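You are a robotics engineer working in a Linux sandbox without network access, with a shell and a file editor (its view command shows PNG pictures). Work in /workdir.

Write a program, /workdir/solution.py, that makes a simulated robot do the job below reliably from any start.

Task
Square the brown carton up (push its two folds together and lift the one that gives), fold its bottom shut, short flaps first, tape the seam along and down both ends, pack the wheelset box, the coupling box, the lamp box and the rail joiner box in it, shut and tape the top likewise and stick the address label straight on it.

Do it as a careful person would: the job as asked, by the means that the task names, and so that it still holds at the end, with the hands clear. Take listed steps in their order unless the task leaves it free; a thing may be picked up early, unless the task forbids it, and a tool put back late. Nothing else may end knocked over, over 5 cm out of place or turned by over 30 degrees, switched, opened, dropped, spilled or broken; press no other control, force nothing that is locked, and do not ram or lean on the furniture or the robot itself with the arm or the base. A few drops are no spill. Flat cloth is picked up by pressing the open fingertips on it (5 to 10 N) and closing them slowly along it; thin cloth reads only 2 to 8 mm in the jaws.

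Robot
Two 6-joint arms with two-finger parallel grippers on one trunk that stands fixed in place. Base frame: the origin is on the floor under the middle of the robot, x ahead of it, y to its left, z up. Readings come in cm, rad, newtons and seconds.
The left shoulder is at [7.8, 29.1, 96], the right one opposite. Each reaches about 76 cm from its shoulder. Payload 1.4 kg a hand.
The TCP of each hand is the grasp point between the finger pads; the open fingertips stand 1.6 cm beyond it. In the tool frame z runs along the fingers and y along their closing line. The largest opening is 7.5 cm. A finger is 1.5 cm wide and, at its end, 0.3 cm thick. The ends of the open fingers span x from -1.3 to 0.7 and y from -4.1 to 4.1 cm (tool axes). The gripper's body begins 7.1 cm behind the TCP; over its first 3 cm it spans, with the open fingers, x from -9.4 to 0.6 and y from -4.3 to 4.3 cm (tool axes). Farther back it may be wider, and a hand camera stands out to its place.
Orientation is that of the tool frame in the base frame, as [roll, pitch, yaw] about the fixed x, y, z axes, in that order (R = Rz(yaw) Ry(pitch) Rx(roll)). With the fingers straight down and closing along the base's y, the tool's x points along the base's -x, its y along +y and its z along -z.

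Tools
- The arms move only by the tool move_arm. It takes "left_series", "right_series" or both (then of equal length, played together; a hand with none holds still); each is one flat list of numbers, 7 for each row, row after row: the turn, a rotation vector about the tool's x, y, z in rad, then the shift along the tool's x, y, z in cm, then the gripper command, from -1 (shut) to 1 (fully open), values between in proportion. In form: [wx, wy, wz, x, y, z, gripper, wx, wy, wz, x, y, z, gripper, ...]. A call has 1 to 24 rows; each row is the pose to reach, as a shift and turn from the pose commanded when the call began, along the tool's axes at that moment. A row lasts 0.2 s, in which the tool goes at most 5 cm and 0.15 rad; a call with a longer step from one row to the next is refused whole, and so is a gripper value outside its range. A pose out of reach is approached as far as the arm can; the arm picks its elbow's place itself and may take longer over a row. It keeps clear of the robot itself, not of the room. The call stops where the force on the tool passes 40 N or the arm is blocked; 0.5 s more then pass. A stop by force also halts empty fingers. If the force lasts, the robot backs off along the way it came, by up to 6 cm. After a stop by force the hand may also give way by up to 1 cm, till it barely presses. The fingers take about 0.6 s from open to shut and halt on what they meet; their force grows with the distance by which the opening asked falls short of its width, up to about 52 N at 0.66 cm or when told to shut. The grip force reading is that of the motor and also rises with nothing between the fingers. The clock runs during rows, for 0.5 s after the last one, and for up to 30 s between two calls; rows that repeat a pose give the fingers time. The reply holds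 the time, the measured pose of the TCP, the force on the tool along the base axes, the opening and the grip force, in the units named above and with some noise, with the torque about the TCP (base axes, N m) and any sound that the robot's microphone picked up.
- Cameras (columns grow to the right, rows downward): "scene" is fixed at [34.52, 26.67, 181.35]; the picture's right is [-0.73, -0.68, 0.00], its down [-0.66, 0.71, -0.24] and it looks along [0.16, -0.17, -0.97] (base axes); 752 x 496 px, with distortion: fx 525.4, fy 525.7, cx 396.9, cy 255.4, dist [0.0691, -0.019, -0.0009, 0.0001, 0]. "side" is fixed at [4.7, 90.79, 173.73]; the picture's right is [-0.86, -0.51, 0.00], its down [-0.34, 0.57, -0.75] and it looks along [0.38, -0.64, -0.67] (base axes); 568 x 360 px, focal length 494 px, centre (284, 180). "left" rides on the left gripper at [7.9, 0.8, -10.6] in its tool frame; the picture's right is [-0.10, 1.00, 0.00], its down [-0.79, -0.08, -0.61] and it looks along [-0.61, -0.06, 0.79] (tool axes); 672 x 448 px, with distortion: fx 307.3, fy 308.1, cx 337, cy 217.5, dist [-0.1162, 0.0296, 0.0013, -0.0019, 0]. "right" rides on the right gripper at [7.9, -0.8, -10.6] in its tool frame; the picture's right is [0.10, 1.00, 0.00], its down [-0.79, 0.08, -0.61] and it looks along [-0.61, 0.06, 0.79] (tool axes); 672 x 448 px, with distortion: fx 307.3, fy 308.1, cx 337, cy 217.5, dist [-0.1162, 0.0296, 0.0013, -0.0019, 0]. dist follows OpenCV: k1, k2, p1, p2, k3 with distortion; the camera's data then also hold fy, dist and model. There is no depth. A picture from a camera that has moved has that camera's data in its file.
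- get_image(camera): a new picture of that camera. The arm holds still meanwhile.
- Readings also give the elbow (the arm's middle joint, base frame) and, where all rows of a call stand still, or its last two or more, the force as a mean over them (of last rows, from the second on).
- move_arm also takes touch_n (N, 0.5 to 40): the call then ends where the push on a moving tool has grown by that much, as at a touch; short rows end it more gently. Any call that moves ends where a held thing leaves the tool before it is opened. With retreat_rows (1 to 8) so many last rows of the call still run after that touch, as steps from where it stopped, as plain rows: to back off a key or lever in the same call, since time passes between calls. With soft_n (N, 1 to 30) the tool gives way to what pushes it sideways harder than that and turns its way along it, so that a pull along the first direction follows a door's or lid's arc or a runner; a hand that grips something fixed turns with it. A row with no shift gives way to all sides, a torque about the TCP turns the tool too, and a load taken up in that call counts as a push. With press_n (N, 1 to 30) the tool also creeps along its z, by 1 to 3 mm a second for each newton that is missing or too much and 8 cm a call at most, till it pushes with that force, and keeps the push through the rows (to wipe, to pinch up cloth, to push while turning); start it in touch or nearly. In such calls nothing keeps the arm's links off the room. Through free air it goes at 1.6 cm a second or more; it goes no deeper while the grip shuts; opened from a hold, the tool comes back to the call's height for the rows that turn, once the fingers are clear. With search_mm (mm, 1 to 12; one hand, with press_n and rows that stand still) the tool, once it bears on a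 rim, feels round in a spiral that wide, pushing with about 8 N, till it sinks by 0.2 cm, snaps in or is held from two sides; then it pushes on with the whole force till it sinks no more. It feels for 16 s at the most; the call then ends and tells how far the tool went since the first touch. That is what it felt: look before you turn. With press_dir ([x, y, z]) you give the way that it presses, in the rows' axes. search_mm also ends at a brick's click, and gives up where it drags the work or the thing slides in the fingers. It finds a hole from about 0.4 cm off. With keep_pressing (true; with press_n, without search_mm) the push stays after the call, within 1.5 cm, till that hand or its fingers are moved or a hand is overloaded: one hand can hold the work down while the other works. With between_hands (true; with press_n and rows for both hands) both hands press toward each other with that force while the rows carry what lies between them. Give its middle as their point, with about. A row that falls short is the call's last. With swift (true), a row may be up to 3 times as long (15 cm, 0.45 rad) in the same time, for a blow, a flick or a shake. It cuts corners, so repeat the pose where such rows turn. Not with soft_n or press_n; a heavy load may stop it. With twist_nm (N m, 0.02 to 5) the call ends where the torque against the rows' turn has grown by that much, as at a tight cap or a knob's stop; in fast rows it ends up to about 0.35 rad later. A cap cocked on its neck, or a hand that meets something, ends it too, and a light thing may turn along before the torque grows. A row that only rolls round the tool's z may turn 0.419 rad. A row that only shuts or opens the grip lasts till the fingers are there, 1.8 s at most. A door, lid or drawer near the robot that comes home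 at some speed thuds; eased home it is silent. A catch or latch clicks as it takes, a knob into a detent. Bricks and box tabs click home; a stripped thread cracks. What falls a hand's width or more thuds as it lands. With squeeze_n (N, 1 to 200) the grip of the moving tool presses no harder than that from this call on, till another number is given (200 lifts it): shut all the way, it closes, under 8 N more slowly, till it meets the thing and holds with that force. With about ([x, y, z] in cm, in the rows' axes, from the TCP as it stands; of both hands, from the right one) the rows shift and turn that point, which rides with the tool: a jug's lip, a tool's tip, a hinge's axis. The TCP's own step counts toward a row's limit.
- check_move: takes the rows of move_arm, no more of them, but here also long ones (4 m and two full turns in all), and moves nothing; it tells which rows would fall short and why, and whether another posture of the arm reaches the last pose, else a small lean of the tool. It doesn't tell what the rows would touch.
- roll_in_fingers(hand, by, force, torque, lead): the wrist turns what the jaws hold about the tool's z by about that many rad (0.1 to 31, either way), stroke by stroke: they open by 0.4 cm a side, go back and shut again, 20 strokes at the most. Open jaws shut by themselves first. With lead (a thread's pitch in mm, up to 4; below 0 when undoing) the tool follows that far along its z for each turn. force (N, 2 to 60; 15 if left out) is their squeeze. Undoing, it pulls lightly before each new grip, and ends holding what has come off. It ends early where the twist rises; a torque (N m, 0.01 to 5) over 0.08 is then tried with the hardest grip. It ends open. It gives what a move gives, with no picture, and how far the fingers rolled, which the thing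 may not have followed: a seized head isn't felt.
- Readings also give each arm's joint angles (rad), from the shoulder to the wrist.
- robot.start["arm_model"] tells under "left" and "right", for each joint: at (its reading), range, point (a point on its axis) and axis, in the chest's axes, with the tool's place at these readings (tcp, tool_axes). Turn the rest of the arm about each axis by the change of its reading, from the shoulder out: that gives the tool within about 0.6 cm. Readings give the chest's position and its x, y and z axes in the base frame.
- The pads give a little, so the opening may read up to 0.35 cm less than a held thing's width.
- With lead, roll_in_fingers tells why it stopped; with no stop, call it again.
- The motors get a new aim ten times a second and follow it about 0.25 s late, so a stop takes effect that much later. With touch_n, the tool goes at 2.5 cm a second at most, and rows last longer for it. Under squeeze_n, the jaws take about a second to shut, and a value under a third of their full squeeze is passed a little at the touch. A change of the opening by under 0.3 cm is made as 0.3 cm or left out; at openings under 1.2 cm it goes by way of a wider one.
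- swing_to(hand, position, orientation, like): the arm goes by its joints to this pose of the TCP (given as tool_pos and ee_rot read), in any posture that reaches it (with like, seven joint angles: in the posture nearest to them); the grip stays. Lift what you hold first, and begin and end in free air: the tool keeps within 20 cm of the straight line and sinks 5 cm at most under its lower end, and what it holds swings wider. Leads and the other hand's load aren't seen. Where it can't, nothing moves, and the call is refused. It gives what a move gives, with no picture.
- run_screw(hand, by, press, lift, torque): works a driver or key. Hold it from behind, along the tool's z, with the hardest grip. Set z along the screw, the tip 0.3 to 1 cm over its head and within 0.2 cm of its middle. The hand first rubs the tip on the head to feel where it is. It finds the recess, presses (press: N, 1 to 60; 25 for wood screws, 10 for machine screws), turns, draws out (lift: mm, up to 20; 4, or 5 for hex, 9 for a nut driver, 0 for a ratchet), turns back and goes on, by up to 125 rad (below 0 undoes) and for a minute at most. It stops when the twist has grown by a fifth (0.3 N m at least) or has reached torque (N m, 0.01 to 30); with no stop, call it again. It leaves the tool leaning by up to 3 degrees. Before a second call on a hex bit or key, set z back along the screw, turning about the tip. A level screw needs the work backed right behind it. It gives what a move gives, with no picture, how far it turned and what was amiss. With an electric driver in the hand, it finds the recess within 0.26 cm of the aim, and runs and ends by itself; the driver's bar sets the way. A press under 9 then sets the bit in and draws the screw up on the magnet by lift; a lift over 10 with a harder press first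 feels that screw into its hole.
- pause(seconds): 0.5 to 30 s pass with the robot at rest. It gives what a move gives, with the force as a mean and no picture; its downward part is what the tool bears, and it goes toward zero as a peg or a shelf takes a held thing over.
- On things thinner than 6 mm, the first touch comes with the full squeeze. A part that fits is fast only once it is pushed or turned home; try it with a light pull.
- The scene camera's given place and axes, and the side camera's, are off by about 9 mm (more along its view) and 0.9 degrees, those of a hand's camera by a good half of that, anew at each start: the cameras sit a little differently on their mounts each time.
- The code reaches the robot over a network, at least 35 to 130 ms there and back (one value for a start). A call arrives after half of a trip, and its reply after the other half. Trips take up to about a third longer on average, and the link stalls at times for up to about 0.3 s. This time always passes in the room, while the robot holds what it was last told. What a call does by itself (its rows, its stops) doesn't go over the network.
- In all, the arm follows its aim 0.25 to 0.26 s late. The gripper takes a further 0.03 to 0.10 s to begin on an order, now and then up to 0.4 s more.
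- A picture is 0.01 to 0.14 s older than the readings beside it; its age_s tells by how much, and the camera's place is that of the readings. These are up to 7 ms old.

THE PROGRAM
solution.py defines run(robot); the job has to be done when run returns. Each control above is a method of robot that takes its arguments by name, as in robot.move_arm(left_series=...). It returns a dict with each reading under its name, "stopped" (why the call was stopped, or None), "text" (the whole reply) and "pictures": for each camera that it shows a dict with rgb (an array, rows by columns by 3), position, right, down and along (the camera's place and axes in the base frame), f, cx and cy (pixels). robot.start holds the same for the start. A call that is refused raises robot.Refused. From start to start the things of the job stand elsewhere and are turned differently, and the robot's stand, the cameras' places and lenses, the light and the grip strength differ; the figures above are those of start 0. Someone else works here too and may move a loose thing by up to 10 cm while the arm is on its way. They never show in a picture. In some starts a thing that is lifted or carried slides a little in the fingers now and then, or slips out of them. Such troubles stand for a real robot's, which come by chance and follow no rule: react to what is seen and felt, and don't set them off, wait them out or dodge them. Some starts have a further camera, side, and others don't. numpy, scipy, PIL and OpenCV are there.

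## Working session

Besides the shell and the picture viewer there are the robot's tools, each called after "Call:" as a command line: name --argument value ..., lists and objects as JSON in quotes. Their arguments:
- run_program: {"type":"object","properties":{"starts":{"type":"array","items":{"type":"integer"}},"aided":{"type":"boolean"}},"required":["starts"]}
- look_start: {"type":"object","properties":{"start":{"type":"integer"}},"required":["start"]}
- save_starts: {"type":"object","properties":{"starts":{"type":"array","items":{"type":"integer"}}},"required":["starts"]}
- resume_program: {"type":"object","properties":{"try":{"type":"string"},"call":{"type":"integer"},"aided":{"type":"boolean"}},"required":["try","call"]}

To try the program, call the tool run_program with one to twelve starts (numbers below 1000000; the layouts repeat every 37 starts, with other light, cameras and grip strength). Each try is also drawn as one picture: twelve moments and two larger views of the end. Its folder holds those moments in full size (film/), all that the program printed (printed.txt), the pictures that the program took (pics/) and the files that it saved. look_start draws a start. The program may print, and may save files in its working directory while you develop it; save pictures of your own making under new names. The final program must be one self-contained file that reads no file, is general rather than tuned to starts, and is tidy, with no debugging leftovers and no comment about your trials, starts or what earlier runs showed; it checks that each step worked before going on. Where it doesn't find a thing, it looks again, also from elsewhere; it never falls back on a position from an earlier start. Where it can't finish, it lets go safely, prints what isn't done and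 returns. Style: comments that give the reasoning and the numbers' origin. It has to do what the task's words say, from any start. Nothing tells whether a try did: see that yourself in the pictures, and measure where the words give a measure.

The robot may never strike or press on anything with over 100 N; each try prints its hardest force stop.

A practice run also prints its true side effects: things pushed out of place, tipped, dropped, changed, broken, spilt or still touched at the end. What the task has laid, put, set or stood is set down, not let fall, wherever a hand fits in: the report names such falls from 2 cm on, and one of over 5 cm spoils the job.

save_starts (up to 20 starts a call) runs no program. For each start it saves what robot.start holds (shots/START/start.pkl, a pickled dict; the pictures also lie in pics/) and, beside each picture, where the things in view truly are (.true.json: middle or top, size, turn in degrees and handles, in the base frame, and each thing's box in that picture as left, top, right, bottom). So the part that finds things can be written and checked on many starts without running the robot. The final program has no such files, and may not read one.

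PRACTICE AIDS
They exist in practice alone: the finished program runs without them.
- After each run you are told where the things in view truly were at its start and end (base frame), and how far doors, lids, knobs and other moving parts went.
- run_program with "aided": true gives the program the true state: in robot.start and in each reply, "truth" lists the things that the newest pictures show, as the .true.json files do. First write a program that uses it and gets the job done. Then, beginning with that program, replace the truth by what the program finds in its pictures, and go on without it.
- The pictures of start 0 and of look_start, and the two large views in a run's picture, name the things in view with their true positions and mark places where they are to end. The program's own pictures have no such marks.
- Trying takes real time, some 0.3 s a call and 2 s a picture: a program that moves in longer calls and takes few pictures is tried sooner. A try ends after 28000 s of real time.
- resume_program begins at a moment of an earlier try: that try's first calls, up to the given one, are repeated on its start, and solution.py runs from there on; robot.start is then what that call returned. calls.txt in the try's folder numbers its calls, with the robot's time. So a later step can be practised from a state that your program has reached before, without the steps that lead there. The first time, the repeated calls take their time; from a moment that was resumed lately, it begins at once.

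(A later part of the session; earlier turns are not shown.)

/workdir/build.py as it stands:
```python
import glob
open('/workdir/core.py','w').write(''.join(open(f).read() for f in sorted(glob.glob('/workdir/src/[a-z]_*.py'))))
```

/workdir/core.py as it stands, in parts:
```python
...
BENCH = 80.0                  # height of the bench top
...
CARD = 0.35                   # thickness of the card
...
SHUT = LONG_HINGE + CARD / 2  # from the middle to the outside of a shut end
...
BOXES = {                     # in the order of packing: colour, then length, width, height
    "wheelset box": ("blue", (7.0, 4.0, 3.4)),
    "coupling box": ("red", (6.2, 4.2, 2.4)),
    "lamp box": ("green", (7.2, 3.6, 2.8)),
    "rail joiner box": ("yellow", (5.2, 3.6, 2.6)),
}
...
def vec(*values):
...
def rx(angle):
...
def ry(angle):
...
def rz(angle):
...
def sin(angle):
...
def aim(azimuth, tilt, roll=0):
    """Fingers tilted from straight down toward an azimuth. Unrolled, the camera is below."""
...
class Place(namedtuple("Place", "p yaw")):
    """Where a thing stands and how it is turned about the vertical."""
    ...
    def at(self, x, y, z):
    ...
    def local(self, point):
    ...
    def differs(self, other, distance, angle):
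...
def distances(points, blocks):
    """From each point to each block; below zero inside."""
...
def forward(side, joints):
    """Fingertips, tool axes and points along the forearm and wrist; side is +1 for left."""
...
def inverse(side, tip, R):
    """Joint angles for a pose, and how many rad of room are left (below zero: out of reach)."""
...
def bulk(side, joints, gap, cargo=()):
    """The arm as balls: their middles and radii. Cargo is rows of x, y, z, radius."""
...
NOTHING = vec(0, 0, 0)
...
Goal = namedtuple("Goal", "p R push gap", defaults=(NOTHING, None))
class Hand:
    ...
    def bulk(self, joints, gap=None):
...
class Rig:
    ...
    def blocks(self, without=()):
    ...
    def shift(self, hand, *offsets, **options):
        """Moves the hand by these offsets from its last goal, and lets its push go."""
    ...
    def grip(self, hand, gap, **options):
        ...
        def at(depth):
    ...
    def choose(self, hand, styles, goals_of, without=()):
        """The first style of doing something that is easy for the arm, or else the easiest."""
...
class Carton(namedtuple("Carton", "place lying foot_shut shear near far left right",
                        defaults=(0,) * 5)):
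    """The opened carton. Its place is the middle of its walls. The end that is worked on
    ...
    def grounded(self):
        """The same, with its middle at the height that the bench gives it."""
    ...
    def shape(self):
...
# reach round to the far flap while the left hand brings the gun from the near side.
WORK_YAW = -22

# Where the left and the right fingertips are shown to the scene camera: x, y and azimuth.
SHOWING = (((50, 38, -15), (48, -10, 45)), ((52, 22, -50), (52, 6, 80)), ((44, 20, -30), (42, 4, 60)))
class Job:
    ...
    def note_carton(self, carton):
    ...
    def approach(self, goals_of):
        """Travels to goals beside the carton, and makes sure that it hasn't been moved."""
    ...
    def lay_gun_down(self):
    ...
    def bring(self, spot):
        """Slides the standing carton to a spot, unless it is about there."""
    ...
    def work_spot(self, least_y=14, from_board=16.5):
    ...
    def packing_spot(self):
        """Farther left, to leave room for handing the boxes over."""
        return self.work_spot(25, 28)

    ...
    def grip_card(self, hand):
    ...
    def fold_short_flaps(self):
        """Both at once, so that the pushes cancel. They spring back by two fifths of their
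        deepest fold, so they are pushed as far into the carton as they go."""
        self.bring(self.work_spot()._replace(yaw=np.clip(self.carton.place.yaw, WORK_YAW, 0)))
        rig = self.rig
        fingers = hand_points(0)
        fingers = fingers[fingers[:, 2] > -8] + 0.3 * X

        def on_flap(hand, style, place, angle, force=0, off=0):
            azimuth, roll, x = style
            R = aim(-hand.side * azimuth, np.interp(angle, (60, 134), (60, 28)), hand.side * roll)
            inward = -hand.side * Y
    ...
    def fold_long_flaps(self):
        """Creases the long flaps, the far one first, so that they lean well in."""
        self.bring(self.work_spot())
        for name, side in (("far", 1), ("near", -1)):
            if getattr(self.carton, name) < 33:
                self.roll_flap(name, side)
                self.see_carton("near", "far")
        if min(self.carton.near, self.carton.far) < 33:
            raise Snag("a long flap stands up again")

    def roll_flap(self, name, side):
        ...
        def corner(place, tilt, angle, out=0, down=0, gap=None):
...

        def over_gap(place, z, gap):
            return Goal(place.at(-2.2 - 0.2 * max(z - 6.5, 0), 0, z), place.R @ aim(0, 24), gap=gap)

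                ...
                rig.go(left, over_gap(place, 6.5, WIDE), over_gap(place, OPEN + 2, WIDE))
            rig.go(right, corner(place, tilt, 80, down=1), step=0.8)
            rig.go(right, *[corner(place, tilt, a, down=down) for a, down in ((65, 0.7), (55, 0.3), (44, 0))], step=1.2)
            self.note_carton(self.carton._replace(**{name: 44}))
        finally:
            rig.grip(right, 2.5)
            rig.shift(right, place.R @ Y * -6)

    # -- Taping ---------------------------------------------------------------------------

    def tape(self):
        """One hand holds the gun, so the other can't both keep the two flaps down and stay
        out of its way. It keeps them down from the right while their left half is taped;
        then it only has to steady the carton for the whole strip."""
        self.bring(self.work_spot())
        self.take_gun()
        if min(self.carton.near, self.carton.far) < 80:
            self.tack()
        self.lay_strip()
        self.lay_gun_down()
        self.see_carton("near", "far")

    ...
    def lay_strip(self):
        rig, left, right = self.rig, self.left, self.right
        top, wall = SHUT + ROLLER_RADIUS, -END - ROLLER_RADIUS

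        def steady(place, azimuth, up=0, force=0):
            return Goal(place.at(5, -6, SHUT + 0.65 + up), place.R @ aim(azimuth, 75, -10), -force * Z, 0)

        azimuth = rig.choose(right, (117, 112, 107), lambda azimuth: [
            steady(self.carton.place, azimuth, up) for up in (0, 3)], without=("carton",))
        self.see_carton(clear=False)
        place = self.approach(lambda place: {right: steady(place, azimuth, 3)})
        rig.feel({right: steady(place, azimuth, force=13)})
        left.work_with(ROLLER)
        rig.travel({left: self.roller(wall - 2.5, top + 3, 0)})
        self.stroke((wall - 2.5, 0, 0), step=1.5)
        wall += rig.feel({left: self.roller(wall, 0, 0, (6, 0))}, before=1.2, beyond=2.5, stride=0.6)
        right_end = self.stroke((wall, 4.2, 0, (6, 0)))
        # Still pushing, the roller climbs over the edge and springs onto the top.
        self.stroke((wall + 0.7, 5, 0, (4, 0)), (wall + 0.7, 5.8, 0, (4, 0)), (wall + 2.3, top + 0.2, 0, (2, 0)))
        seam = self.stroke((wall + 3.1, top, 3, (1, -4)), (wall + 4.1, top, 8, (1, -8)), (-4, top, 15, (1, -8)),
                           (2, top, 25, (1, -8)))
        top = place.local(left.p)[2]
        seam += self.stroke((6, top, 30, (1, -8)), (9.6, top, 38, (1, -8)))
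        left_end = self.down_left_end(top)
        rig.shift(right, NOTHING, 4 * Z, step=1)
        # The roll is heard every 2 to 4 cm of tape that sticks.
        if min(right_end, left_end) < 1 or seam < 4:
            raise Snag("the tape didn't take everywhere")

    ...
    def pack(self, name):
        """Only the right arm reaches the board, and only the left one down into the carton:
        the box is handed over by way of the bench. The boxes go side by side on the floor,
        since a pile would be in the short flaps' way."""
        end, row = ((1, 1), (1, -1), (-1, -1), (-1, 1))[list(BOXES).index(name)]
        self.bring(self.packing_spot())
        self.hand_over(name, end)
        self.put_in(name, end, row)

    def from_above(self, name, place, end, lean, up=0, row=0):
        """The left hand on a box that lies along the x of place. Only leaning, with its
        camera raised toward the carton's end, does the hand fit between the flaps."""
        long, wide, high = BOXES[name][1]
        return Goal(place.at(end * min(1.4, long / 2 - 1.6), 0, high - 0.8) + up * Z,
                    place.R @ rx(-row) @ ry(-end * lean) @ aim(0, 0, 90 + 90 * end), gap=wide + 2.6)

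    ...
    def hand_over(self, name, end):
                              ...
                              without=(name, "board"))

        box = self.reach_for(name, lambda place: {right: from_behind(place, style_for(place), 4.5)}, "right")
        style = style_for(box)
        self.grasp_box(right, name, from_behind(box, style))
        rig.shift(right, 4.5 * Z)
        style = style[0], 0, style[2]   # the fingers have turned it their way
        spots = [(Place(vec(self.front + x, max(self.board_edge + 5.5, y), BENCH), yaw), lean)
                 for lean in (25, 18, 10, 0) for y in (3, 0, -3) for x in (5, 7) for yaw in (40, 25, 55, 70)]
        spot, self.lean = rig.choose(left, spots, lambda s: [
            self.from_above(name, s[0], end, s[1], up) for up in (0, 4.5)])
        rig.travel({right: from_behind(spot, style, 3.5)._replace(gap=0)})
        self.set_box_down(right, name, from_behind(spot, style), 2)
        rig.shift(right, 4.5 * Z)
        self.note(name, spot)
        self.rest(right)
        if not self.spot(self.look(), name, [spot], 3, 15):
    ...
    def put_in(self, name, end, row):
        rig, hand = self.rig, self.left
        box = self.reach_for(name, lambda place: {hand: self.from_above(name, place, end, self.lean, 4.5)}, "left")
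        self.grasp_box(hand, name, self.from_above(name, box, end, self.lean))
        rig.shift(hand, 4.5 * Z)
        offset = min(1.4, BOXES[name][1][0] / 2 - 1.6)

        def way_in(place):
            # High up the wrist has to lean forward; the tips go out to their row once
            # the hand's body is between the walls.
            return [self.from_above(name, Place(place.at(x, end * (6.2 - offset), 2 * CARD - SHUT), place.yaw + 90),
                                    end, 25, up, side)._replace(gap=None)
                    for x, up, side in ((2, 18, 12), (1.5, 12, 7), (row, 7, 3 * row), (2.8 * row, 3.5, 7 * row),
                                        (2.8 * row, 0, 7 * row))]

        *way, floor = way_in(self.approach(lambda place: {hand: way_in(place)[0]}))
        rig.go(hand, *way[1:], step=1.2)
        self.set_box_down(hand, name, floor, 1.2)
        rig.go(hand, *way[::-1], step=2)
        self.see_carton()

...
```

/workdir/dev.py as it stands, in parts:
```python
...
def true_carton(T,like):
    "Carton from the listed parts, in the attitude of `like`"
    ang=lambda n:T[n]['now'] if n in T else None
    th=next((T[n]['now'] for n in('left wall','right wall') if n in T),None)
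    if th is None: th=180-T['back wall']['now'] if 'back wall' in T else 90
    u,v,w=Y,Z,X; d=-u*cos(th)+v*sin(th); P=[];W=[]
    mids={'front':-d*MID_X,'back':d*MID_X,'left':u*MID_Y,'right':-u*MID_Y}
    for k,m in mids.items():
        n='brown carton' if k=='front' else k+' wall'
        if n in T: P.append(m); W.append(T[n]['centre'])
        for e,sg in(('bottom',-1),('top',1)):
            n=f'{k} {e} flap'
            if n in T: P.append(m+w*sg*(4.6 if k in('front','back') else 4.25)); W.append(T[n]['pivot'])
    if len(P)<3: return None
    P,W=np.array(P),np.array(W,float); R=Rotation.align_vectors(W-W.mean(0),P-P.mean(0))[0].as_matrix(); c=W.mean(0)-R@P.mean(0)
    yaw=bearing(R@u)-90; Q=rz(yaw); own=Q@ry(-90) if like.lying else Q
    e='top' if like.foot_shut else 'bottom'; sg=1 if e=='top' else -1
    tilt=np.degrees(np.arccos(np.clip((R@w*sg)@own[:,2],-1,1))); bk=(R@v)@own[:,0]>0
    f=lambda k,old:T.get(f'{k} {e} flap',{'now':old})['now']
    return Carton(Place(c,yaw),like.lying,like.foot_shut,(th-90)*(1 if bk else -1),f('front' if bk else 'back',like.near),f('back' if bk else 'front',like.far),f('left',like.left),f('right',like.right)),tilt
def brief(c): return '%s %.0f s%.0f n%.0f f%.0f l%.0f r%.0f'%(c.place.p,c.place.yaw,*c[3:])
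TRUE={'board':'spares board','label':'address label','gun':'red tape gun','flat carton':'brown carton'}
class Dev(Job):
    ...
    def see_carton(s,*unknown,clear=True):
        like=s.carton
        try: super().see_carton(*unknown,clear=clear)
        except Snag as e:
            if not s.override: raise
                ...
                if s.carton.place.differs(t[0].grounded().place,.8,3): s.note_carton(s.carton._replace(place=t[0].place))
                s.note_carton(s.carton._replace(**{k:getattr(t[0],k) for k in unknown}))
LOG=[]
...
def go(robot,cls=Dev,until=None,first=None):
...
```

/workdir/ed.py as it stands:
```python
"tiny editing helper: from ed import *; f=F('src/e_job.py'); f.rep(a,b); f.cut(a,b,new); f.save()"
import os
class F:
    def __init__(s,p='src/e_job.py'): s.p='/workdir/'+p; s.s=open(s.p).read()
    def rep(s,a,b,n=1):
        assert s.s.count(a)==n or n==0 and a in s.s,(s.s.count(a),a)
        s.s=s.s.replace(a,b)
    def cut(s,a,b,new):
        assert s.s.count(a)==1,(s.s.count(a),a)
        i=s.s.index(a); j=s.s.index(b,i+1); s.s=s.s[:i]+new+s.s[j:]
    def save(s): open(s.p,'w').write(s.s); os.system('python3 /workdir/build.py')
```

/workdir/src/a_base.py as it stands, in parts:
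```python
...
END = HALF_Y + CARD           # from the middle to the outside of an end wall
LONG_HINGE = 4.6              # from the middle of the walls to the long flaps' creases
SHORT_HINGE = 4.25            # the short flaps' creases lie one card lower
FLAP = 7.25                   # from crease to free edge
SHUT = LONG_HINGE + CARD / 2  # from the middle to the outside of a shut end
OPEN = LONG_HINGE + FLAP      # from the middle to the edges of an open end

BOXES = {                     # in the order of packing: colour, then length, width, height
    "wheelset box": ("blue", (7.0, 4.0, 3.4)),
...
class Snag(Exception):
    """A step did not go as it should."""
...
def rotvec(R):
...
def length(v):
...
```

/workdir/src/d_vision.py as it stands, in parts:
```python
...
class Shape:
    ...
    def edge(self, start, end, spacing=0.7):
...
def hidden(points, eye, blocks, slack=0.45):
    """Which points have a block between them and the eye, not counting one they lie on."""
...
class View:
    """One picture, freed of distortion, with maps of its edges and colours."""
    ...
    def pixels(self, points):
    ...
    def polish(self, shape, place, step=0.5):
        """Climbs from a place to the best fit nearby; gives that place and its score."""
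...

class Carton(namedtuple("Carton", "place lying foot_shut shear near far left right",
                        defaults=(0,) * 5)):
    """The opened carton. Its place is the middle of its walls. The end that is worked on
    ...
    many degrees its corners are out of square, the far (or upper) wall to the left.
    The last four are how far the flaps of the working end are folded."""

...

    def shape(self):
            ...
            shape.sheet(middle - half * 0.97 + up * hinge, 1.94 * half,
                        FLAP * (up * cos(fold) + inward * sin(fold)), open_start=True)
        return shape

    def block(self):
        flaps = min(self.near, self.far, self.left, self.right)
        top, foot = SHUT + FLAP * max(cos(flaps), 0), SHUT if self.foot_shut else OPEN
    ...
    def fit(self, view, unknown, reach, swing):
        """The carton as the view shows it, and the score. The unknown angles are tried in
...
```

```bash
cd /workdir
cat > t_pk.py <<'E'
from core import *
from scipy.optimize import minimize
np.set_printoptions(precision=1,suppress=True,linewidth=200)
names=list(BOXES); slots=((1, 1), (1, -1), (-1, -1), (-1, 1))
sheets=Carton(Place(NOTHING,0),False,True).shape().blocks
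def pose(name,end,x,y,up,lean,tilt,yaw=0):
    long,wide,high=BOXES[name][1]
    return vec(x,end*y,2*CARD-SHUT+high-.8+up), rz(90+yaw)@rx(-tilt)@ry(-end*lean)@aim(0,0,90+90*end)
def clear(P,p,R,gap,blocks,verbose=False):
    q,room=inverse(1,P.at(*p),P.R@R); m,rad=bulk(1,q,gap); rad[-2:]=3.1; rad[-3]=3.5
    D=distances(P.local(m),blocks)-rad[:,None]
    if verbose: k=np.unravel_index(D.argmin(),D.shape); return D.min().round(1),int(k[0]),int(k[1]),np.degrees(room).round()
    return min(D.min(),np.degrees(room)/5)
if __name__=='__main__':
  for yaw in (-22,-10,0):
    spots=[Place(vec(x,y,BENCH+SHUT),yaw) for x in (45,48) for y in (25,30)]
    print('yaw',yaw)
    for name,(end,row) in zip(names,slots):
        def f(v):
            p,R=pose(name,end,row*v[0],v[1],0,v[2],v[3]); 
            return -min(clear(P,p,R,BOXES[name][1][1]+1.2,sheets) for P in spots)
        best=min((minimize(lambda v:f([2.7,6.2,*v]),[l,t],method='Nelder-Mead',options=dict(initial_simplex=[[l,t],[l+4,t],[l,t+4]],xatol=.3,fatol=.02)) for l in (15,25) for t in (0,15)),key=lambda r:r.fun)
        print(name,best.x,round(-best.fun,2),clear(spots[0],*pose(name,end,row*2.7,6.2,0,*best.x),5.2,sheets,True))
E
python3 t_pk.py; python3 tr.py 120 148 072 | grep -v travel | cut -c1-170
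```

```text
yaw -22
wheelset box [19.6 13.8] 1.48 (np.float64(1.5), 58, 5, np.float64(19.0))
coupling box [-1.2 -7.7] 0.63 (np.float64(0.6), 63, 5, np.float64(10.0))
lamp box [15.9 -5. ] 0.59 (np.float64(0.4), 32, 1, np.float64(28.0))
rail joiner box [18.9 17.1] 1.34 (np.float64(1.3), 54, 7, np.float64(50.0))
yaw -10
wheelset box [19.5 17.4] 1.47 (np.float64(1.5), 54, 5, np.float64(31.0))
coupling box [14.6 -5.1] 0.32 (np.float64(0.3), 88, 3, np.float64(29.0))
lamp box [15.6 -4.7] 0.55 (np.float64(0.4), 32, 1, np.float64(32.0))
rail joiner box [19.5 18.2] 1.47 (np.float64(1.5), 60, 7, np.float64(37.0))
yaw 0
wheelset box [19.5 17.8] 1.47 (np.float64(1.5), 54, 5, np.float64(42.0))
coupling box [14.5 -5.1] 0.32 (np.float64(0.3), 88, 3, np.float64(31.0))
lamp box [15.4 -4.6] 0.55 (np.float64(0.4), 32, 1, np.float64(25.0))
rail joiner box [19.5 17.7] 1.47 (np.float64(1.5), 54, 7, np.float64(26.0))
122 roll_flap:1510 L(-2.2,0.0,4.1) e(-0.0,0.0,0.2) r(-0,-0,-0) F(0,0,1) w3.00 | (-0.1,-0.2,0.0) y0 s2 n-0 f-0 l81 r82
123 roll_flap:1511 L(-2.2,0.0,4.2) e(-0.0,0.0,0.3) r(-0,-0,-0) F(-2,1,4) w5.79 | (0.0,0.2,0.0) y-0 s2 n-0 f-0 l79 r81
124 roll_flap:1512 L(-2.2,0.1,6.8) e(0.0,0.1,0.0) r(-0,-0,0) F(-2,-0,-1) w7.47 | (0.0,0.2,0.0) y-0 s2 n-0 f-0 l79 r81
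125 roll_flap:1513 L(-2.2,0.0,3.9) e(-0.0,0.0,0.2) r(-0,-0,0) F(-0,0,2) w7.47 | (0.0,0.2,0.0) y-0 s2 n-0 f-0 l96 r97
126 roll_flap:1514 R(7.6,-7.7,9.3) e(0.1,-0.1,0.1) r(0,-0,0) F(-2,-1,0) w4.54 | (0.0,0.2,0.0) y-0 s2 n-0 f-0 l96 r97
127 grip_card:1415 R(7.5,-7.6,9.3) e(0.1,-0.0,0.1) r(0,-1,0) F(1,1,3) w0.27 | (0.2,0.3,0.0) y-1 s2 n-0 f-3 l96 r97
128 roll_flap:1518 R(6.1,-7.3,9.2) e(0.2,0.3,1.3) r(2,-1,0) F(2,-1,6) w0.27 | (0.3,0.4,0.0) y-1 s2 n-0 f18 l96 r97
129 roll_flap:1521 R(3.3,-7.5,7.0) e(0.2,0.1,2.1) r(3,-3,0) F(1,-1,6) w0.27 | (0.3,0.3,0.1) y-2 s2 n-0 f70 l97 r98
130 roll_flap:1523 L(-3.7,-0.0,13.8) e(-0.0,-0.0,-0.0) r(-0,-0,-0) F(-2,1,-2) w7.47 | (0.4,0.3,0.1) y-2 s2 n-0 f70 l97 r98
131 roll_flap:1524 R(3.1,-7.6,6.4) e(0.2,-0.0,2.0) r(3,-3,-0) F(-1,-2,6) w0.27 | (0.4,0.2,0.2) y-2 s2 n-0 f80 l89 r89
132 roll_flap:1525 R(4.5,-7.5,8.8) e(0.3,0.1,0.9) r(2,-1,-0) F(-2,-2,0) w0.27 | (0.3,0.4,0.1) y-3 s2 n-0 f42 l88 r84
133 roll_flap:1528 R(4.3,-7.6,8.1) e(0.0,-0.0,0.2) r(1,-0,-0) F(-1,-0,-0) w2.45 | (0.3,0.4,0.0) y-3 s2 n-0 f40 l88 r84
134 roll_flap:1529 R(4.2,-13.6,7.8) e(-0.0,0.0,-0.1) r(0,0,-0) F(1,1,-1) w2.45 | (0.3,0.4,0.0) y-3 s2 n-0 f40 l88 r84
140 roll_flap:1514 R(-7.5,-7.8,9.0) e(-0.0,-0.2,-0.2) r(-0,-0,0) F(0,-2,0) w4.46 | (-0.1,0.2,0.0) y-1 s2 n-0 f40 l88 r84
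141 grip_card:1415 R(-7.5,-7.8,9.1) e(-0.0,-0.2,-0.1) r(-0,-0,-0) F(1,0,-0) w0.25 | (0.4,0.0,0.1) y-2 s2 n1 f40 l88 r84
142 roll_flap:1518 R(-5.7,-7.5,8.9) e(0.2,0.1,0.9) r(2,-2,0) F(-2,-3,3) w0.27 | (1.1,0.6,0.4) y-2 s1 n19 f36 l87 r84 tilt2
143 roll_flap:1521 R(-3.4,-7.7,6.1) e(-0.3,-0.1,1.2) r(2,-2,1) F(-1,-1,4) w0.25 | (1.4,0.7,0.2) y-2 s1 n71 f35 l88 r89
144 roll_flap:1524 R(-3.1,-7.7,5.7) e(-0.2,-0.1,1.3) r(3,-3,1) F(-3,-2,5) w0.25 | (1.7,0.7,0.2) y-2 s1 n79 f35 l89 r90
145 roll_flap:1525 R(-4.2,-7.7,8.1) e(0.0,-0.1,0.2) r(0,-1,0) F(1,2,-0) w0.25 | (1.7,0.3,0.2) y-3 s2 n45 f35 l88 r88
146 roll_flap:1528 R(-4.2,-7.6,8.0) e(0.0,-0.0,0.1) r(0,-1,0) F(-0,-0,0) w2.45 | (1.5,0.3,0.0) y-3 s1 n39 f35 l87 r87
147 roll_flap:1529 R(-4.3,-13.7,7.7) e(-0.1,-0.1,-0.2) r(-0,0,-0) F(1,1,0) w2.45 | (1.5,0.3,0.0) y-3 s1 n39 f35 l87 r87
```

```bash
cd /workdir; cat > t_pk2.py <<'E'
from t_pk import *
slots=((1,-1),(1,1),(-1,-1),(-1,1))
spots=[Place(vec(x,y,BENCH+SHUT),yaw) for x in (44,48.5) for y in (24,31) for yaw in (-24,-16)]
lean=18
for name,(end,row) in zip(names,slots):
    print(name); gap=BOXES[name][1][1]+1.2
    x0=3.6 if row>0 else -2.2
    for up in (0,2,4,7,10,13,16,19):
        xs=[x0] if up<3 else np.arange(-2.5,4,.75)
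        best=max(((min(clear(P,*pose(name,end,x,6.2,up,lean,t),gap,sheets) for P in spots),x,t) for x in xs for t in range(-8,28,3 if up>3 else 2)))
        print('  up',up,np.array(best),[clear(P,*pose(name,end,best[1],6.2,up,lean,best[2]),gap,sheets,True) for P in (spots[0],spots[-1])].__repr__().replace('np.float64',''))
E
python3 t_pk2.py
```

```text
wheelset box
  up 0 [ 0.5 -2.2 -4. ] [((0.7), 33, 1, (17.0)), ((0.7), 33, 1, (14.0))]
  up 2 [ 1.1 -2.2 -8. ] [((1.3), 33, 1, (18.0)), ((1.3), 33, 1, (15.0))]
  up 4 [ 1.4 -0.2 -8. ] [((1.6), 30, 3, (18.0)), ((1.6), 30, 3, (15.0))]
  up 7 [ 1.4  2.8 25. ] [((1.8), 2, 3, (18.0)), ((1.8), 2, 3, (15.0))]
  up 10 [1.4 2.  1. ] [((1.5), 20, 3, (18.0)), ((1.5), 20, 3, (15.0))]
  up 13 [1.4 2.8 4. ] [((1.6), 2, 3, (18.0)), ((1.6), 2, 3, (15.0))]
  up 16 [ 1.5  3.5 25. ] [((3.6), 4, 3, (18.0)), ((3.6), 4, 3, (15.0))]
  up 19 [ 1.5  3.5 25. ] [((6.2), 1, 5, (18.0)), ((6.2), 1, 5, (15.0))]
coupling box
  up 0 [ 0.9  3.6 24. ] [((0.9), 87, 1, (18.0)), ((0.9), 87, 1, (15.0))]
  up 2 [ 0.9  3.6 24. ] [((0.9), 2, 2, (18.0)), ((0.9), 2, 2, (15.0))]
  up 4 [ 1.4 -0.2 -8. ] [((1.5), 30, 3, (18.0)), ((1.5), 30, 3, (15.0))]
  up 7 [ 1.4  2.8 25. ] [((1.7), 37, 1, (18.0)), ((1.7), 37, 1, (15.0))]
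  up 10 [ 1.4  2.8 25. ] [((1.7), 2, 3, (18.0)), ((1.7), 2, 3, (15.0))]
  up 13 [1.4 2.  1. ] [((1.9), 8, 3, (18.0)), ((1.9), 8, 3, (14.0))]
  up 16 [ 1.5  3.5 25. ] [((2.7), 4, 3, (18.0)), ((2.7), 4, 3, (15.0))]
  up 19 [ 1.5  3.5 25. ] [((5.4), 1, 5, (18.0)), ((5.4), 1, 5, (15.0))]
lamp box
  up 0 [ 0.7 -2.2 -2. ] [((0.7), 32, 1, (31.0)), ((0.7), 32, 1, (25.0))]
  up 2 [ 0.9 -2.2 -4. ] [((0.9), 32, 1, (25.0)), ((0.9), 32, 1, (18.0))]
  up 4 [2.6 0.5 4. ] [((2.6), 30, 1, (29.0)), ((2.6), 30, 1, (22.0))]
  up 7 [ 2.6  1.2 10. ] [((2.6), 30, 1, (30.0)), ((2.6), 30, 1, (25.0))]
  up 10 [ 3.   1.2 13. ] [((3.0), 32, 1, (28.0)), ((3.0), 32, 1, (23.0))]
  up 13 [ 3.5  1.2 22. ] [((3.5), 3, 3, (34.0)), ((3.5), 3, 3, (30.0))]
  up 16 [ 3.9  1.2 25. ] [((3.9), 0, 7, (31.0)), ((3.9), 0, 7, (28.0))]
  up 19 [ 3.1 -2.5 25. ] [((4.5), 2, 1, (24.0)), ((4.5), 2, 1, (22.0))]
rail joiner box
  up 0 [ 1.1  3.6 22. ] [((1.1), 3, 2, (50.0)), ((1.1), 3, 2, (52.0))]
  up 2 [ 1.1  3.6 24. ] [((1.1), 56, 7, (50.0)), ((1.1), 56, 7, (52.0))]
  up 4 [2.6 0.5 4. ] [((2.6), 30, 1, (29.0)), ((2.6), 30, 1, (23.0))]
  up 7 [2.6 0.5 4. ] [((2.6), 33, 3, (23.0)), ((2.6), 33, 3, (17.0))]
  up 10 [ 2.9  1.2 13. ] [((2.9), 32, 1, (29.0)), ((2.9), 32, 1, (23.0))]
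  up 13 [ 3.4  1.2 19. ] [((3.4), 3, 3, (30.0)), ((3.4), 3, 3, (26.0))]
  up 16 [ 3.9  1.2 25. ] [((3.9), 0, 7, (32.0)), ((3.9), 0, 7, (28.0))]
  up 19 [ 3.2 -2.5 25. ] [((4.3), 2, 1, (25.0)), ((4.3), 2, 1, (22.0))]
```

```bash
cd /workdir; cat > t_bar.py <<'E'
from t_pk import *
for foot in (False,True):
  for yaw in (-22,-14):
    print('foot',foot,'yaw',yaw)
    spots=[Carton(Place(vec(x,y,0),yaw),False,foot).grounded().place for x in (44,48.5) for y in (13,20)]
    for tilt in (0,8,16,24):
      for az in (0,15):
        out=[]
        for far,up in ((0,0),(30,0),(30,4),(0,8)):
            c=Carton(Place(NOTHING,0),False,foot,0,0,far,125,125); bl=[c.shape().blocks[k] for k in (1,3)]
            best=max((min(clear(P,vec(x,-5.4,3.4+up),ry(-tilt)@aim(-90+az,43,180),0,bl) for P in spots),x) for x in np.arange(-3,3,.5))
            out.append(np.array(best))
        print('  tilt',tilt,'az',az,*out,[np.degrees(inverse(1,P.at(0,-5.4,3.4),P.R@ry(-tilt)@aim(-90+az,43,180))[0]).round() for P in spots[2:3]])
E
python3 t_bar.py
```

```text
foot False yaw -22
  tilt 0 az 0 [-0.8 -3. ] [-0.8 -3. ] [-2.6 -3. ] [-4.9 -3. ] [array([ 9., 54., 48., 91., 48., 73.])]
  tilt 0 az 15 [1.3 2. ] [0.2 0. ] [ 0.8 -2. ] [-0.4 -3. ] [array([ 9., 37., 77., 65., 47., 92.])]
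  tilt 8 az 0 [ 0.7 -1. ] [-0.1 -2.5] [-0.6 -3. ] [-2.6 -3. ] [array([ 9., 46., 61., 77., 47., 72.])]
  tilt 8 az 15 [1.  2.5] [0.1 2. ] [ 0.8 -1.5] [ 1.4 -2. ] [array([ 8., 32., 86., 53., 45., 92.])]
  tilt 16 az 0 [1.2 1. ] [ 0.1 -0.5] [ 0.6 -0.5] [-0.5 -3. ] [array([ 8., 40., 73., 65., 45., 71.])]
  tilt 16 az 15 [-0.5  2.5] [-0.5  2.5] [0.9 2. ] [1.5 2.5] [array([ 8., 28., 95., 40., 43., 92.])]
  tilt 24 az 0 [1.3 2. ] [0.3 1. ] [0.8 2. ] [ 1.3 -1. ] [array([ 8., 35., 82., 53., 43., 71.])]
  tilt 24 az 15 [-0.7 -2.5] [-0.7 -2.5] [0.3 2.5] [1.6 2.5] [array([  7.,  25., 103.,  27.,  41.,  92.])]
foot False yaw -14
  tilt 0 az 0 [ 0.9 -2. ] [-0.1  1. ] [-0.5 -3. ] [-2.4 -3. ] [array([ 9., 46., 61., 78., 47., 83.])]
  tilt 0 az 15 [1.3 2. ] [0.2 1. ] [ 0.8 -2. ] [ 1.4 -1.5] [array([  9.,  31.,  86.,  54.,  48., 104.])]
  tilt 8 az 0 [ 1.2 -0.5] [-0.1 -2.5] [ 0.9 -1. ] [-0.2 -3. ] [array([ 9., 39., 73., 65., 46., 83.])]
  tilt 8 az 15 [1.  2.5] [0.1 2. ] [ 0.8 -1.5] [1.6 2.5] [array([  9.,  27.,  95.,  41.,  47., 104.])]
  tilt 16 az 0 [1.2 1. ] [ 0.1 -0.5] [ 0.6 -0.5] [ 1.6 -1. ] [array([ 9., 34., 83., 53., 46., 83.])]
  tilt 16 az 15 [-0.5  2.5] [-0.5  2.5] [0.9 2. ] [1.5 2.5] [array([  9.,  23., 103.,  29.,  46., 104.])]
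  tilt 24 az 0 [1.3 2. ] [0.5 1. ] [0.8 2. ] [2.6 1. ] [array([ 8., 29., 92., 40., 45., 83.])]
  tilt 24 az 15 [-0.7 -2.5] [-0.7 -2.5] [0.3 2.5] [1.6 2.5] [array([  9.,  20., 111.,  15.,  46., 104.])]
foot True yaw -22
  tilt 0 az 0 [ 0.9 -2. ] [-0.   1.5] [ 0.3 -2.5] [-1.2 -3. ] [array([ 9., 56., 60., 76., 48., 73.])]
  tilt 0 az 15 [1.3 2. ] [0.2 0. ] [ 0.8 -2. ] [1.8 2. ] [array([ 9., 41., 85., 52., 47., 92.])]
  tilt 8 az 0 [ 1.1 -0.5] [-0.1 -2.5] [ 0.9 -1. ] [ 0.5 -2. ] [array([ 9., 49., 72., 64., 47., 72.])]
  tilt 8 az 15 [1.  2.5] [0.1 2. ] [ 0.8 -1.5] [1.6 2.5] [array([ 8., 37., 94., 39., 45., 92.])]
  tilt 16 az 0 [1.2 1. ] [ 0.1 -0.5] [ 0.6 -0.5] [2.2 0. ] [array([ 8., 44., 82., 51., 45., 71.])]
  tilt 16 az 15 [-0.5  2.5] [-0.5  2.5] [0.9 2. ] [1.5 2.5] [array([  8.,  34., 102.,  26.,  43.,  92.])]
  tilt 24 az 0 [1.3 2. ] [0.3 1. ] [0.8 2. ] [2.6 1. ] [array([ 8., 40., 90., 39., 43., 71.])]
  tilt 24 az 15 [-0.7 -2.5] [-0.7 -2.5] [0.3 2.5] [1.6 2.5] [array([  7.,  33., 109.,  13.,  41.,  92.])]
foot True yaw -14
  tilt 0 az 0 [ 0.9 -2. ] [-0.   1.5] [ 0.9 -2. ] [ 0.6 -2. ] [array([ 9., 49., 71., 64., 47., 83.])]
  tilt 0 az 15 [1.3 2. ] [0.2 1. ] [ 0.8 -2. ] [2.3 2.5] [array([  9.,  37.,  94.,  40.,  48., 104.])]
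  tilt 8 az 0 [ 1.2 -0.5] [-0.1 -2.5] [ 0.9 -1. ] [ 2.4 -0.5] [array([ 9., 44., 82., 52., 46., 83.])]
  tilt 8 az 15 [1.  2.5] [0.1 2. ] [ 0.8 -1.5] [1.6 2.5] [array([  9.,  33., 102.,  27.,  47., 104.])]
  tilt 16 az 0 [1.2 1. ] [ 0.1 -0.5] [ 0.6 -0.5] [2.7 0.5] [array([ 9., 39., 91., 39., 46., 83.])]
  tilt 16 az 15 [-0.5  2.5] [-0.5  2.5] [0.9 2. ] [1.5 2.5] [array([  9.,  30., 110.,  14.,  46., 104.])]
  tilt 24 az 0 [1.3 2. ] [0.5 1. ] [0.8 2. ] [2.6 1. ] [array([ 8., 35., 99., 26., 45., 83.])]
  tilt 24 az 15 [-0.7 -2.5] [-0.7 -2.5] [0.3 2.5] [1.6 2.5] [array([  9.,  29., 117.,   1.,  46., 104.])]
```

```bash
cd /workdir; python3 - <<'E'
from ed import *
f=F()
f.cut('''        def over_gap(place, z, gap):''','''    # -- Taping''','''        def bar(place, style, back=0):
            # Leaning, the fingers' slanted backs lie level across the gap, on both short flaps.
            lean, azimuth, x = style
            R = place.R @ ry(-lean) @ aim(azimuth - 90, 44, 180)
            return Goal(place.at(x, -5.4, SHORT_HINGE - 0.4) + back * (0.8 * Z + 0.3 * place.R @ Y), R, gap=0)

        def roll(angles, down):
            """Bearing down a little keeps the twist from lifting the carton."""
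            rig.go(right, *[corner(place, tilt, a, down=down) for a in angles], step=0.7)
            # A free flap bends the wrist by 4 degrees; a jammed one pries the fingers apart.
            if length(rotvec(right.R.T @ right.goal.R)) > np.radians(6.5) or right.width > 0.42:
                rig.go(right, corner(place, tilt, begin), step=0.8)
                raise Snag("the flap is jammed")

        tilt = rig.choose(right, (78, 70, 62), lambda tilt: [
            corner(self.carton.place, tilt, a, out, gap=4.5) for a, out in ((0, 6), (45, 6), (80, 0))],
            without=("carton",))
        style = rig.choose(left, ((8, 8, 0.5), (16, 4, 0.5), (24, 0, 1.5)), lambda style: [
            bar(self.carton.place, style, back) for back in (0, 12)], without=("carton",))
        first = side > 0

        def ready(place):
            goals = {right: corner(place, tilt, begin, out=6, gap=4.5)}
            return {left: bar(place, style, 12), **goals} if first else goals

        place = self.approach(ready)
        if first:
            rig.go(left, bar(place, style, 5))
            rig.go(left, bar(place, style)._replace(push=-4 * Z), step=0.7)
        rig.go(right, corner(place, tilt, begin))
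        self.grip_card(right)
        roll((begin, max(begin, 16)), 1)
        roll((max(begin, 32),), 1)
        if first:
            rig.go(left, bar(place, style, 2), bar(place, style, 14))
        roll((45, 58), 1.2)
        roll((70, 80), 1.1)
        rig.go(right, *[corner(place, tilt, a, down=down) for a, down in ((65, 0.7), (55, 0.3), (44, 0))], step=1.2)
        self.note_carton(self.carton._replace(**{name: 40}))
        rig.grip(right, 2.5)
        rig.shift(right, place.R @ Y * -6)

''')
f.rep('''                self.see_carton("near", "far")
        if min(self.carton.near, self.carton.far) < 33:
            raise Snag("a long flap stands up again")
''','''                self.see_carton("near", "far")
            if getattr(self.carton, name) < 28:
                raise Snag(f"the {name} flap stands up again")
''')
f.rep('''            if getattr(self.carton, name) < 33:''','''            if getattr(self.carton, name) < 28:''')
f.rep('''((1, 1), (1, -1), (-1, -1), (-1, 1))[list''','''((1, 1), (-1, 1), (1, -1), (-1, -1))[list''')
f.rep('''place.R @ rx(-row) @ ry(-end * lean)''','''place.R @ rx(-tilt) @ ry(-end * lean)''')
f.rep('''def from_above(self, name, place, end, lean, up=0, row=0):''','''def from_above(self, name, place, end, lean, up=0, tilt=0):''')
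f.rep('''for lean in (25, 18, 10, 0) for y''','''for lean in (PACKING_LEAN, 8, 0) for y''')
f.cut('''            # High up the wrist has to lean forward; the tips''','''        *way, floor''','''            # High up, the wrist has to tilt forward. The tips go out to their row once the
            # hand's body is between the walls; there, only these tilts keep both it and the
            # motor on the back of the wrist off the flaps.
            x, tilt = (3.1, 17) if row > 0 else (-2.2, -2)
            return [self.from_above(name, Place(place.at(x, end * (6.2 - offset), 2 * CARD - SHUT), place.yaw + 90),
                                    end, PACKING_LEAN, up, tilt)._replace(gap=None)
                    for x, up, tilt in ((1.5, 18, 18), (1.3, 11, 12), (0.8, 6, 6), (x, 3, tilt), (x, 0.1 + 0.03 * tilt, tilt))]

''')
f.rep('''WORK_YAW = -22
''','''WORK_YAW = -22
PACKING_LEAN = 17   # lifts the hand's camera over the short flap
''')
f.rep('''        return self.work_spot(25, 28)''','''        return self.work_spot(25, 28)._replace(yaw=-16)''')
f.rep('''        self.lay_gun_down()
        self.see_carton("near", "far")''','''        self.lay_gun_down()
        self.see_carton()''')
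f.rep('''        rig.shift(right, NOTHING, 4 * Z, step=1)
''','''        rig.shift(right, NOTHING, 4 * Z, step=1)
        self.note_carton(self.carton._replace(taped=True))
''')
f.rep('''        self.bring(self.work_spot()._replace(yaw=np.clip(self.carton.place.yaw, WORK_YAW, 0)))''','''        self.bring(self.work_spot())''')
f.save()
f=F('src/d_vision.py')
f.rep('''"place lying foot_shut shear near far left right",
                        defaults=(0,) * 5)):''','''"place lying foot_shut shear near far left right taped",
                        defaults=(0, 0, 0, 0, 0, False))):''')
f.rep('''    The last four are how far the flaps of the working end are folded."""''','''    The next four are how far the flaps of the working end are folded."""''')
f.rep('''open_start=True)
        return shape
''','''open_start=True)
        for x in (-TAPE / 2, TAPE / 2) if self.taped else ():
            shape.edge(vec(x, -END, SHUT), vec(x, END, SHUT))
        return shape
''')
f.save()
f=F('src/a_base.py')
f.rep('''OPEN = LONG_HINGE + FLAP      # from the middle to the edges of an open end
''','''OPEN = LONG_HINGE + FLAP      # from the middle to the edges of an open end
TAPE = 4.8                    # width of the tape
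''')
f.save()
f=F('dev.py')
f.rep("c.place.yaw,*c[3:])","c.place.yaw,*c[3:8])")
f.rep("f=lambda k,old:T.get(f'{k} {e} flap',{'now':old})['now']","f=lambda k,old:T.get(f'{k} {e} flap',{'now':np.nan})['now']")
f.rep("{k:getattr(t[0],k) for k in unknown}","{k:getattr(t[0],k) for k in unknown if np.isfinite(getattr(t[0],k))}")
f.save()
f=F('tr.py'); f.rep("*t[3:])","*t[3:8])"); f.save()
E
cat > t_cf.py <<'E'
"carton fits on saved looks: t_cf.py glob..."
import sys,glob,pickle; from dev import *
from PIL import Image,ImageDraw
def load(f):
    d=pickle.load(open(f,'rb')); v=View(d['picture'],d['covers'],1 if d['camera']=='scene' else 2)
    if d['camera']=='scene': v.eye,v.axes=v.eye+d['err'][0],v.axes@d['err'][1].T
    return d,v
def draw(v,cs,out='v/m.png',k=3,crop=None):
    im=Image.fromarray(v.rgb).resize((v.rgb.shape[1]*k,v.rgb.shape[0]*k),Image.LANCZOS); D=ImageDraw.Draw(im); U=[]
    for (sh,pl),col in zip(cs,('red','lime','cyan')):
        p=np.vstack(sh.points); p=p[~hidden(p,pl.local(v.eye),sh.blocks)]
        for u in (v.pixels(p@pl.R.T+pl.p)+.5)*k: D.ellipse([*(u-1),*(u+1)],fill=col); U.append(u)
    U=np.array(U); im=im.crop([*(U.min(0)-60),*(U.max(0)+60)])
    if out: im.save(out)
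    return im
if __name__=='__main__':
  d,v=load('runs/073_start31/look_215.pkl'); c=d['carton']; t=true_carton(d['truth'],c)[0]
  for taped in (False,True):
    c=c._replace(taped=taped); f,s=c.fit(v,(),3,10); print(taped,brief(f),s,v.polish(c.shape(),t.place))
  draw(v,[(c.shape(),f.place),(c.shape(),t.place)])
E
python3 t_cf.py
```

```text
False [53.4 10.7 91.8] -25 s1 n90 f90 l90 r90 0.2913511660805725 (Place(p=array([46.6, 13.5, 91.9]), yaw=np.float64(-24.028613593014374)), np.float64(0.26166313252077167))
True [46.5 13.5 91.8] -24 s1 n90 f90 l90 r90 0.31341175290166473 (Place(p=array([46.5, 13.5, 91.9]), yaw=np.float64(-24.134575852040104)), np.float64(0.31482439939533774))
```

View /workdir/v/m.png

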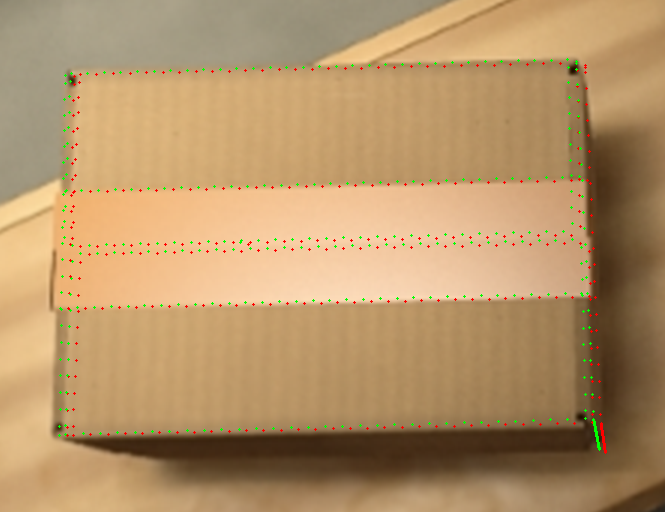

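```bash
cd /workdir; python3 - <<'E'
from ed import *
f=F('src/d_vision.py')
f.rep('''inward * sin(fold)), open_start=True)''','''inward * sin(fold)), open_start=True, open_end=self.taped)''')
f.save()
E
python3 t_cf.py; python3 fake.py 31 2>&1 | tail -5
```

```text
False [53.4 10.7 91.8] -25 s1 n90 f90 l90 r90 0.2913511660805725 (Place(p=array([46.6, 13.5, 91.9]), yaw=np.float64(-24.028613593014374)), np.float64(0.26166313252077167))
True [46.6 13.5 91.8] -24 s1 n90 f90 l90 r90 0.3766957348608233 (Place(p=array([46.5, 13.5, 91.9]), yaw=np.float64(-24.133059732720053)), np.float64(0.3792708624556423))
31 calls 337 rows 3491 32s [5](0.02, 'l', 'J4', 'roll_flap') carry:l ease 0.4
```

Call:
resume_program --try "073_start31" --call 251 --aided true

```text
start 31: the program ran to its end; ended at 632 s after 63 calls; force stops 0; side effects: none; picture: runs/074_start31/film.png
truly, at the start (base frame, cm): brown carton middle [48.0, 20.5, 80.2], turned -90.0 degrees; wheelset box middle [45.0, -12.7, 83.1], turned 0.0 degrees; brown carton inside top [44.0, 20.5, 87.6], turned -90.0 degrees; coupling box middle [44.9, -22.1, 82.6], turned 2.0 degrees; lamp box middle [55.3, -12.7, 82.8], turned -2.0 degrees; rail joiner box middle [55.0, -22.1, 82.7], turned -2.0 degrees; address label middle [67.0, -17.5, 88.9], turned -90.0 degrees; spares board middle [56.0, -17.5, 80.7], turned -90.0 degrees; brown carton back bottom flap middle [39.7, 6.0, 81.1], turned to 0.0 degrees (shut 90.0, open 0.0); brown carton right bottom flap middle [40.1, 2.7, 80.4], turned to -0.0 degrees (shut 90.0, open 0.0); brown carton front bottom flap middle [39.7, 20.5, 80.2], turned to 0.0 degrees (shut 90.0, open 0.0); brown carton left bottom flap middle [40.1, 23.8,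 80.8], turned to 0.0 degrees (shut 90.0, open 0.0); brown carton back wall middle [48.0, 6.0, 81.1], turned to 178.0 degrees (shut 90.0, open 0.0); label feeder middle [69.6, -17.5, 85.1], turned -90.0 degrees; brown carton right wall middle [48.0, 2.7, 80.4], turned to 2.0 degrees (shut 90.0, open 0.0); brown carton left wall middle [48.0, 23.8, 80.8], turned to 2.0 degrees (shut 90.0, open 0.0)
truly, at the end (base frame, cm): brown carton middle [52.6, 22.4, 84.7], turned -108.0 degrees; wheelset box middle [50.5, 28.4, 82.4], turned 71.0 degrees; brown carton inside top [45.6, 24.7, 80.8], turned -108.0 degrees; coupling box middle [48.4, -3.2, 81.2], turned 38.0 degrees; lamp box middle [55.3, -12.7, 82.8], turned -2.0 degrees; rail joiner box middle [55.0, -22.1, 82.7], turned -2.0 degrees; address label middle [67.0, -17.5, 88.9], turned -90.0 degrees; red tape gun middle [40.6, 58.6, 82.9], turned 98.0 degrees; brown carton left top flap middle [49.0, 34.9, 92.6], turned to 0.1 degrees (shut 90.0, open 0.0); brown carton back top flap middle [38.6, 27.2, 93.0], turned to 1.0 degrees (shut 90.0, open 0.0); brown carton left wall middle [49.0, 34.9, 84.7], turned to 90.5 degrees (shut 90.0, open 0.0); brown carton back wall middle [38.6, 27.2, 84.7], turned to 89.5 degrees (shut 90.0, open 0.0); brown carton left bottom flap middle [47.8, 31.5, 80.5], turned to 89.8 degrees (shut 90.0, open 0.0); brown carton back bottom flap middle [42.1, 26.1, 80.2], turned to 90.1 degrees (shut 90.0, open 0.0); brown carton front top flap middle [52.5, 22.4, 93.0], turned to 2.0 degrees (shut 90.0, open 0.0); brown carton front bottom flap middle [49.1, 23.6, 80.2], turned to 90.1 degrees (shut 90.0, open 0.0)
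truly, parts that move: brown carton back bottom flap turns from 90 (shut) to 0 (open) degrees: 0 at the start, 0 to 90.3 on the way, 90.1 at the end; brown carton right bottom flap turns from 90 (shut) to 0 (open) degrees: -0 at the start, -0 to 90 on the way, 89.8 at the end; brown carton front bottom flap turns from 90 (shut) to 0 (open) degrees: 0 at the start, 0 to 90.3 on the way, 90.1 at the end; brown carton left bottom flap turns from 90 (shut) to 0 (open) degrees: 0 at the start, 0 to 90 on the way, 89.8 at the end; brown carton back wall turns from 90 (shut) to 0 (open) degrees: 178 at the start, 88.8 to 178 on the way, 89.5 at the end; brown carton right wall turns from 90 (shut) to 0 (open) degrees: 2 at the start, 2 to 91.2 on the way, 90.5 at the end; brown carton left wall turns from 90 (shut) to 0 (open) degrees: 2 at the start, 2 to 91.2 on the way, 90.5 at the end; brown carton left top flap turns from 90 (shut) to 0 (open) degrees: 0.1 at the start, 0.1 to 0.1 on the way, 0.1 at the end
[8] call 251 t522 pack the wheelset box
    wheelset box [39.4  2.2] 37 err [-0.1 -0.1]
    276 true [45.5 24.7 84.7] -18 s-0 n1 f2 l0 r-0 tilt 0 | err [-6.1  0.6] 9
    289 true [45.6 24.8 84.7] -18 s-0 n1 f2 l0 rnan tilt 0 | err [-0.1  0.3] -0
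[9] call 290 t587 pack the coupling box
    coupling box [39.6 -0.5] 37 err [-0.2 -0. ]
    coupling box [48.2 -3.4] 38 err [-0.2 -0.2]
FAILED at call 311 Snag("the left hand can't reach [47. -4. 86.]") ['pack:1646', 'put_in:1705', 'reach_for:1021', 'travel:498', 'routes:512']
true [45.6 24.8 84.7] -19 s-0 n1 f2 l0 r-0 0.0
end call 314 t 631.1 real 95 s
```

```bash
cd /workdir; cat > t_cf2.py <<'E'
from t_cf import *
fs=[f for g in sys.argv[1:] for f in sorted(glob.glob('runs/'+g+'.pkl'))]; ims=[]
for f in fs:
    d,v=load(f); c=d['carton']
    if d['camera']!='scene' or c is None or d['by'] not in('see_carton','approach'): continue
    t=true_carton(d['truth'],c)
    if not t or t[1]>10: continue
    t=t[0]; c=c._replace(**{k:getattr(t,k) for k in('near','far','left','right','shear') if np.isfinite(getattr(t,k))})
    if f[5:8] in('072','073') and c.near>85 and d['n']>207: c=c._replace(taped=True)
    t0=time.time(); ok,s0=v.polish(c.shape(),t.grounded().place); a,s=c.fit(v,(),3,10); t1=time.time()-t0; b,s2=c.fit(v,(),13,40)
    bad=[x.place.differs(t.grounded().place,.8,3) for x in(a,b)]
    print(f[5:8],d['n'],d['by'][:3],'L' if c.lying else 'S','F' if c.foot_shut else '-','true %.2f'%s0,'near %.2f'%s,'far %.2f'%s2,(a.place.p-t.place.p)[:2],'BAD' if bad[0] else '','BADFAR' if bad[1] else '')
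    if bad[0] or bad[1]: ims.append(draw(v,[(c.shape(),(a if bad[0] else b).place),(c.shape(),t.place)],None,2))
if ims:
    ims=ims[:4]; m=Image.new('RGB',(sum(i.width for i in ims),max(i.height for i in ims))); x=0
    for i in ims: m.paste(i,(x,0)); x+=i.width
    m.save('v/m.png')
E
python3 t_cf2.py '074*/look*' '073*/look_2[1-8]*' '072*/look*'
```

```text
074 275 app S F true 0.30 near 0.36 far 0.36 [-6.   0.5] BAD BADFAR
074 276 see S F true 0.31 near 0.36 far 0.37 [-6.   0.5] BAD BADFAR
074 278 app S F true 0.32 near 0.33 far 0.36 [-5.  -0.2] BAD BADFAR
074 289 see S F true 0.43 near 0.43 far 0.43 [0.2 0.2]  
073 215 see S - true 0.37 near 0.37 far 0.37 [-0.2 -0.3]  
073 219 app S - true 0.37 near 0.37 far 0.37 [0.  0.2]  
073 233 see L F true 0.45 near 0.44 far 0.44 [0.1 0.1]  
073 236 app L F true 0.43 near 0.43 far 0.43 [0.1 0.1]  
073 250 see S F true 0.41 near 0.41 far 0.41 [0.2 0.2]  
073 274 app S F true 0.29 near 0.37 far 0.37 [-5.5 -0.4] BAD BADFAR
073 283 see S F true 0.42 near 0.42 far 0.42 [0.1 0.2]  
072 62 app L - true 0.44 near 0.44 far 0.44 [-0.   0.1]  
072 78 see S - true 0.44 near 0.44 far 0.44 [0.1 0.2]  
072 82 app S - true 0.43 near 0.43 far 0.43 [0.1 0.1]  
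072 93 see S - true 0.46 near 0.46 far 0.46 [0.2 0.3]  
072 96 app S - true 0.43 near 0.43 far 0.43 [0.2 0.3]  
072 103 see S - true 0.45 near 0.44 far 0.44 [-0.4  0.1]  
072 107 app S - true 0.46 near 0.46 far 0.46 [0.  0.1]  
072 118 see S - true 0.39 near 0.39 far 0.39 [0.2 0.1]  
072 121 app S - true 0.38 near 0.38 far 0.38 [0.1 0. ]  
072 137 see S - true 0.37 near 0.37 far 0.37 [ 0.2 -0. ]  
072 139 app S - true 0.36 near 0.36 far 0.36 [0.  0.1]  
072 149 see S - true 0.34 near 0.35 far 0.35 [0.2 0.1]  
072 157 app S - true 0.37 near 0.38 far 0.38 [-0.1  0.1]  
072 178 see S - true 0.31 near 0.32 far 0.32 [0.1 0.3]  
072 180 app S - true 0.33 near 0.33 far 0.33 [0.1 0.3]  
```

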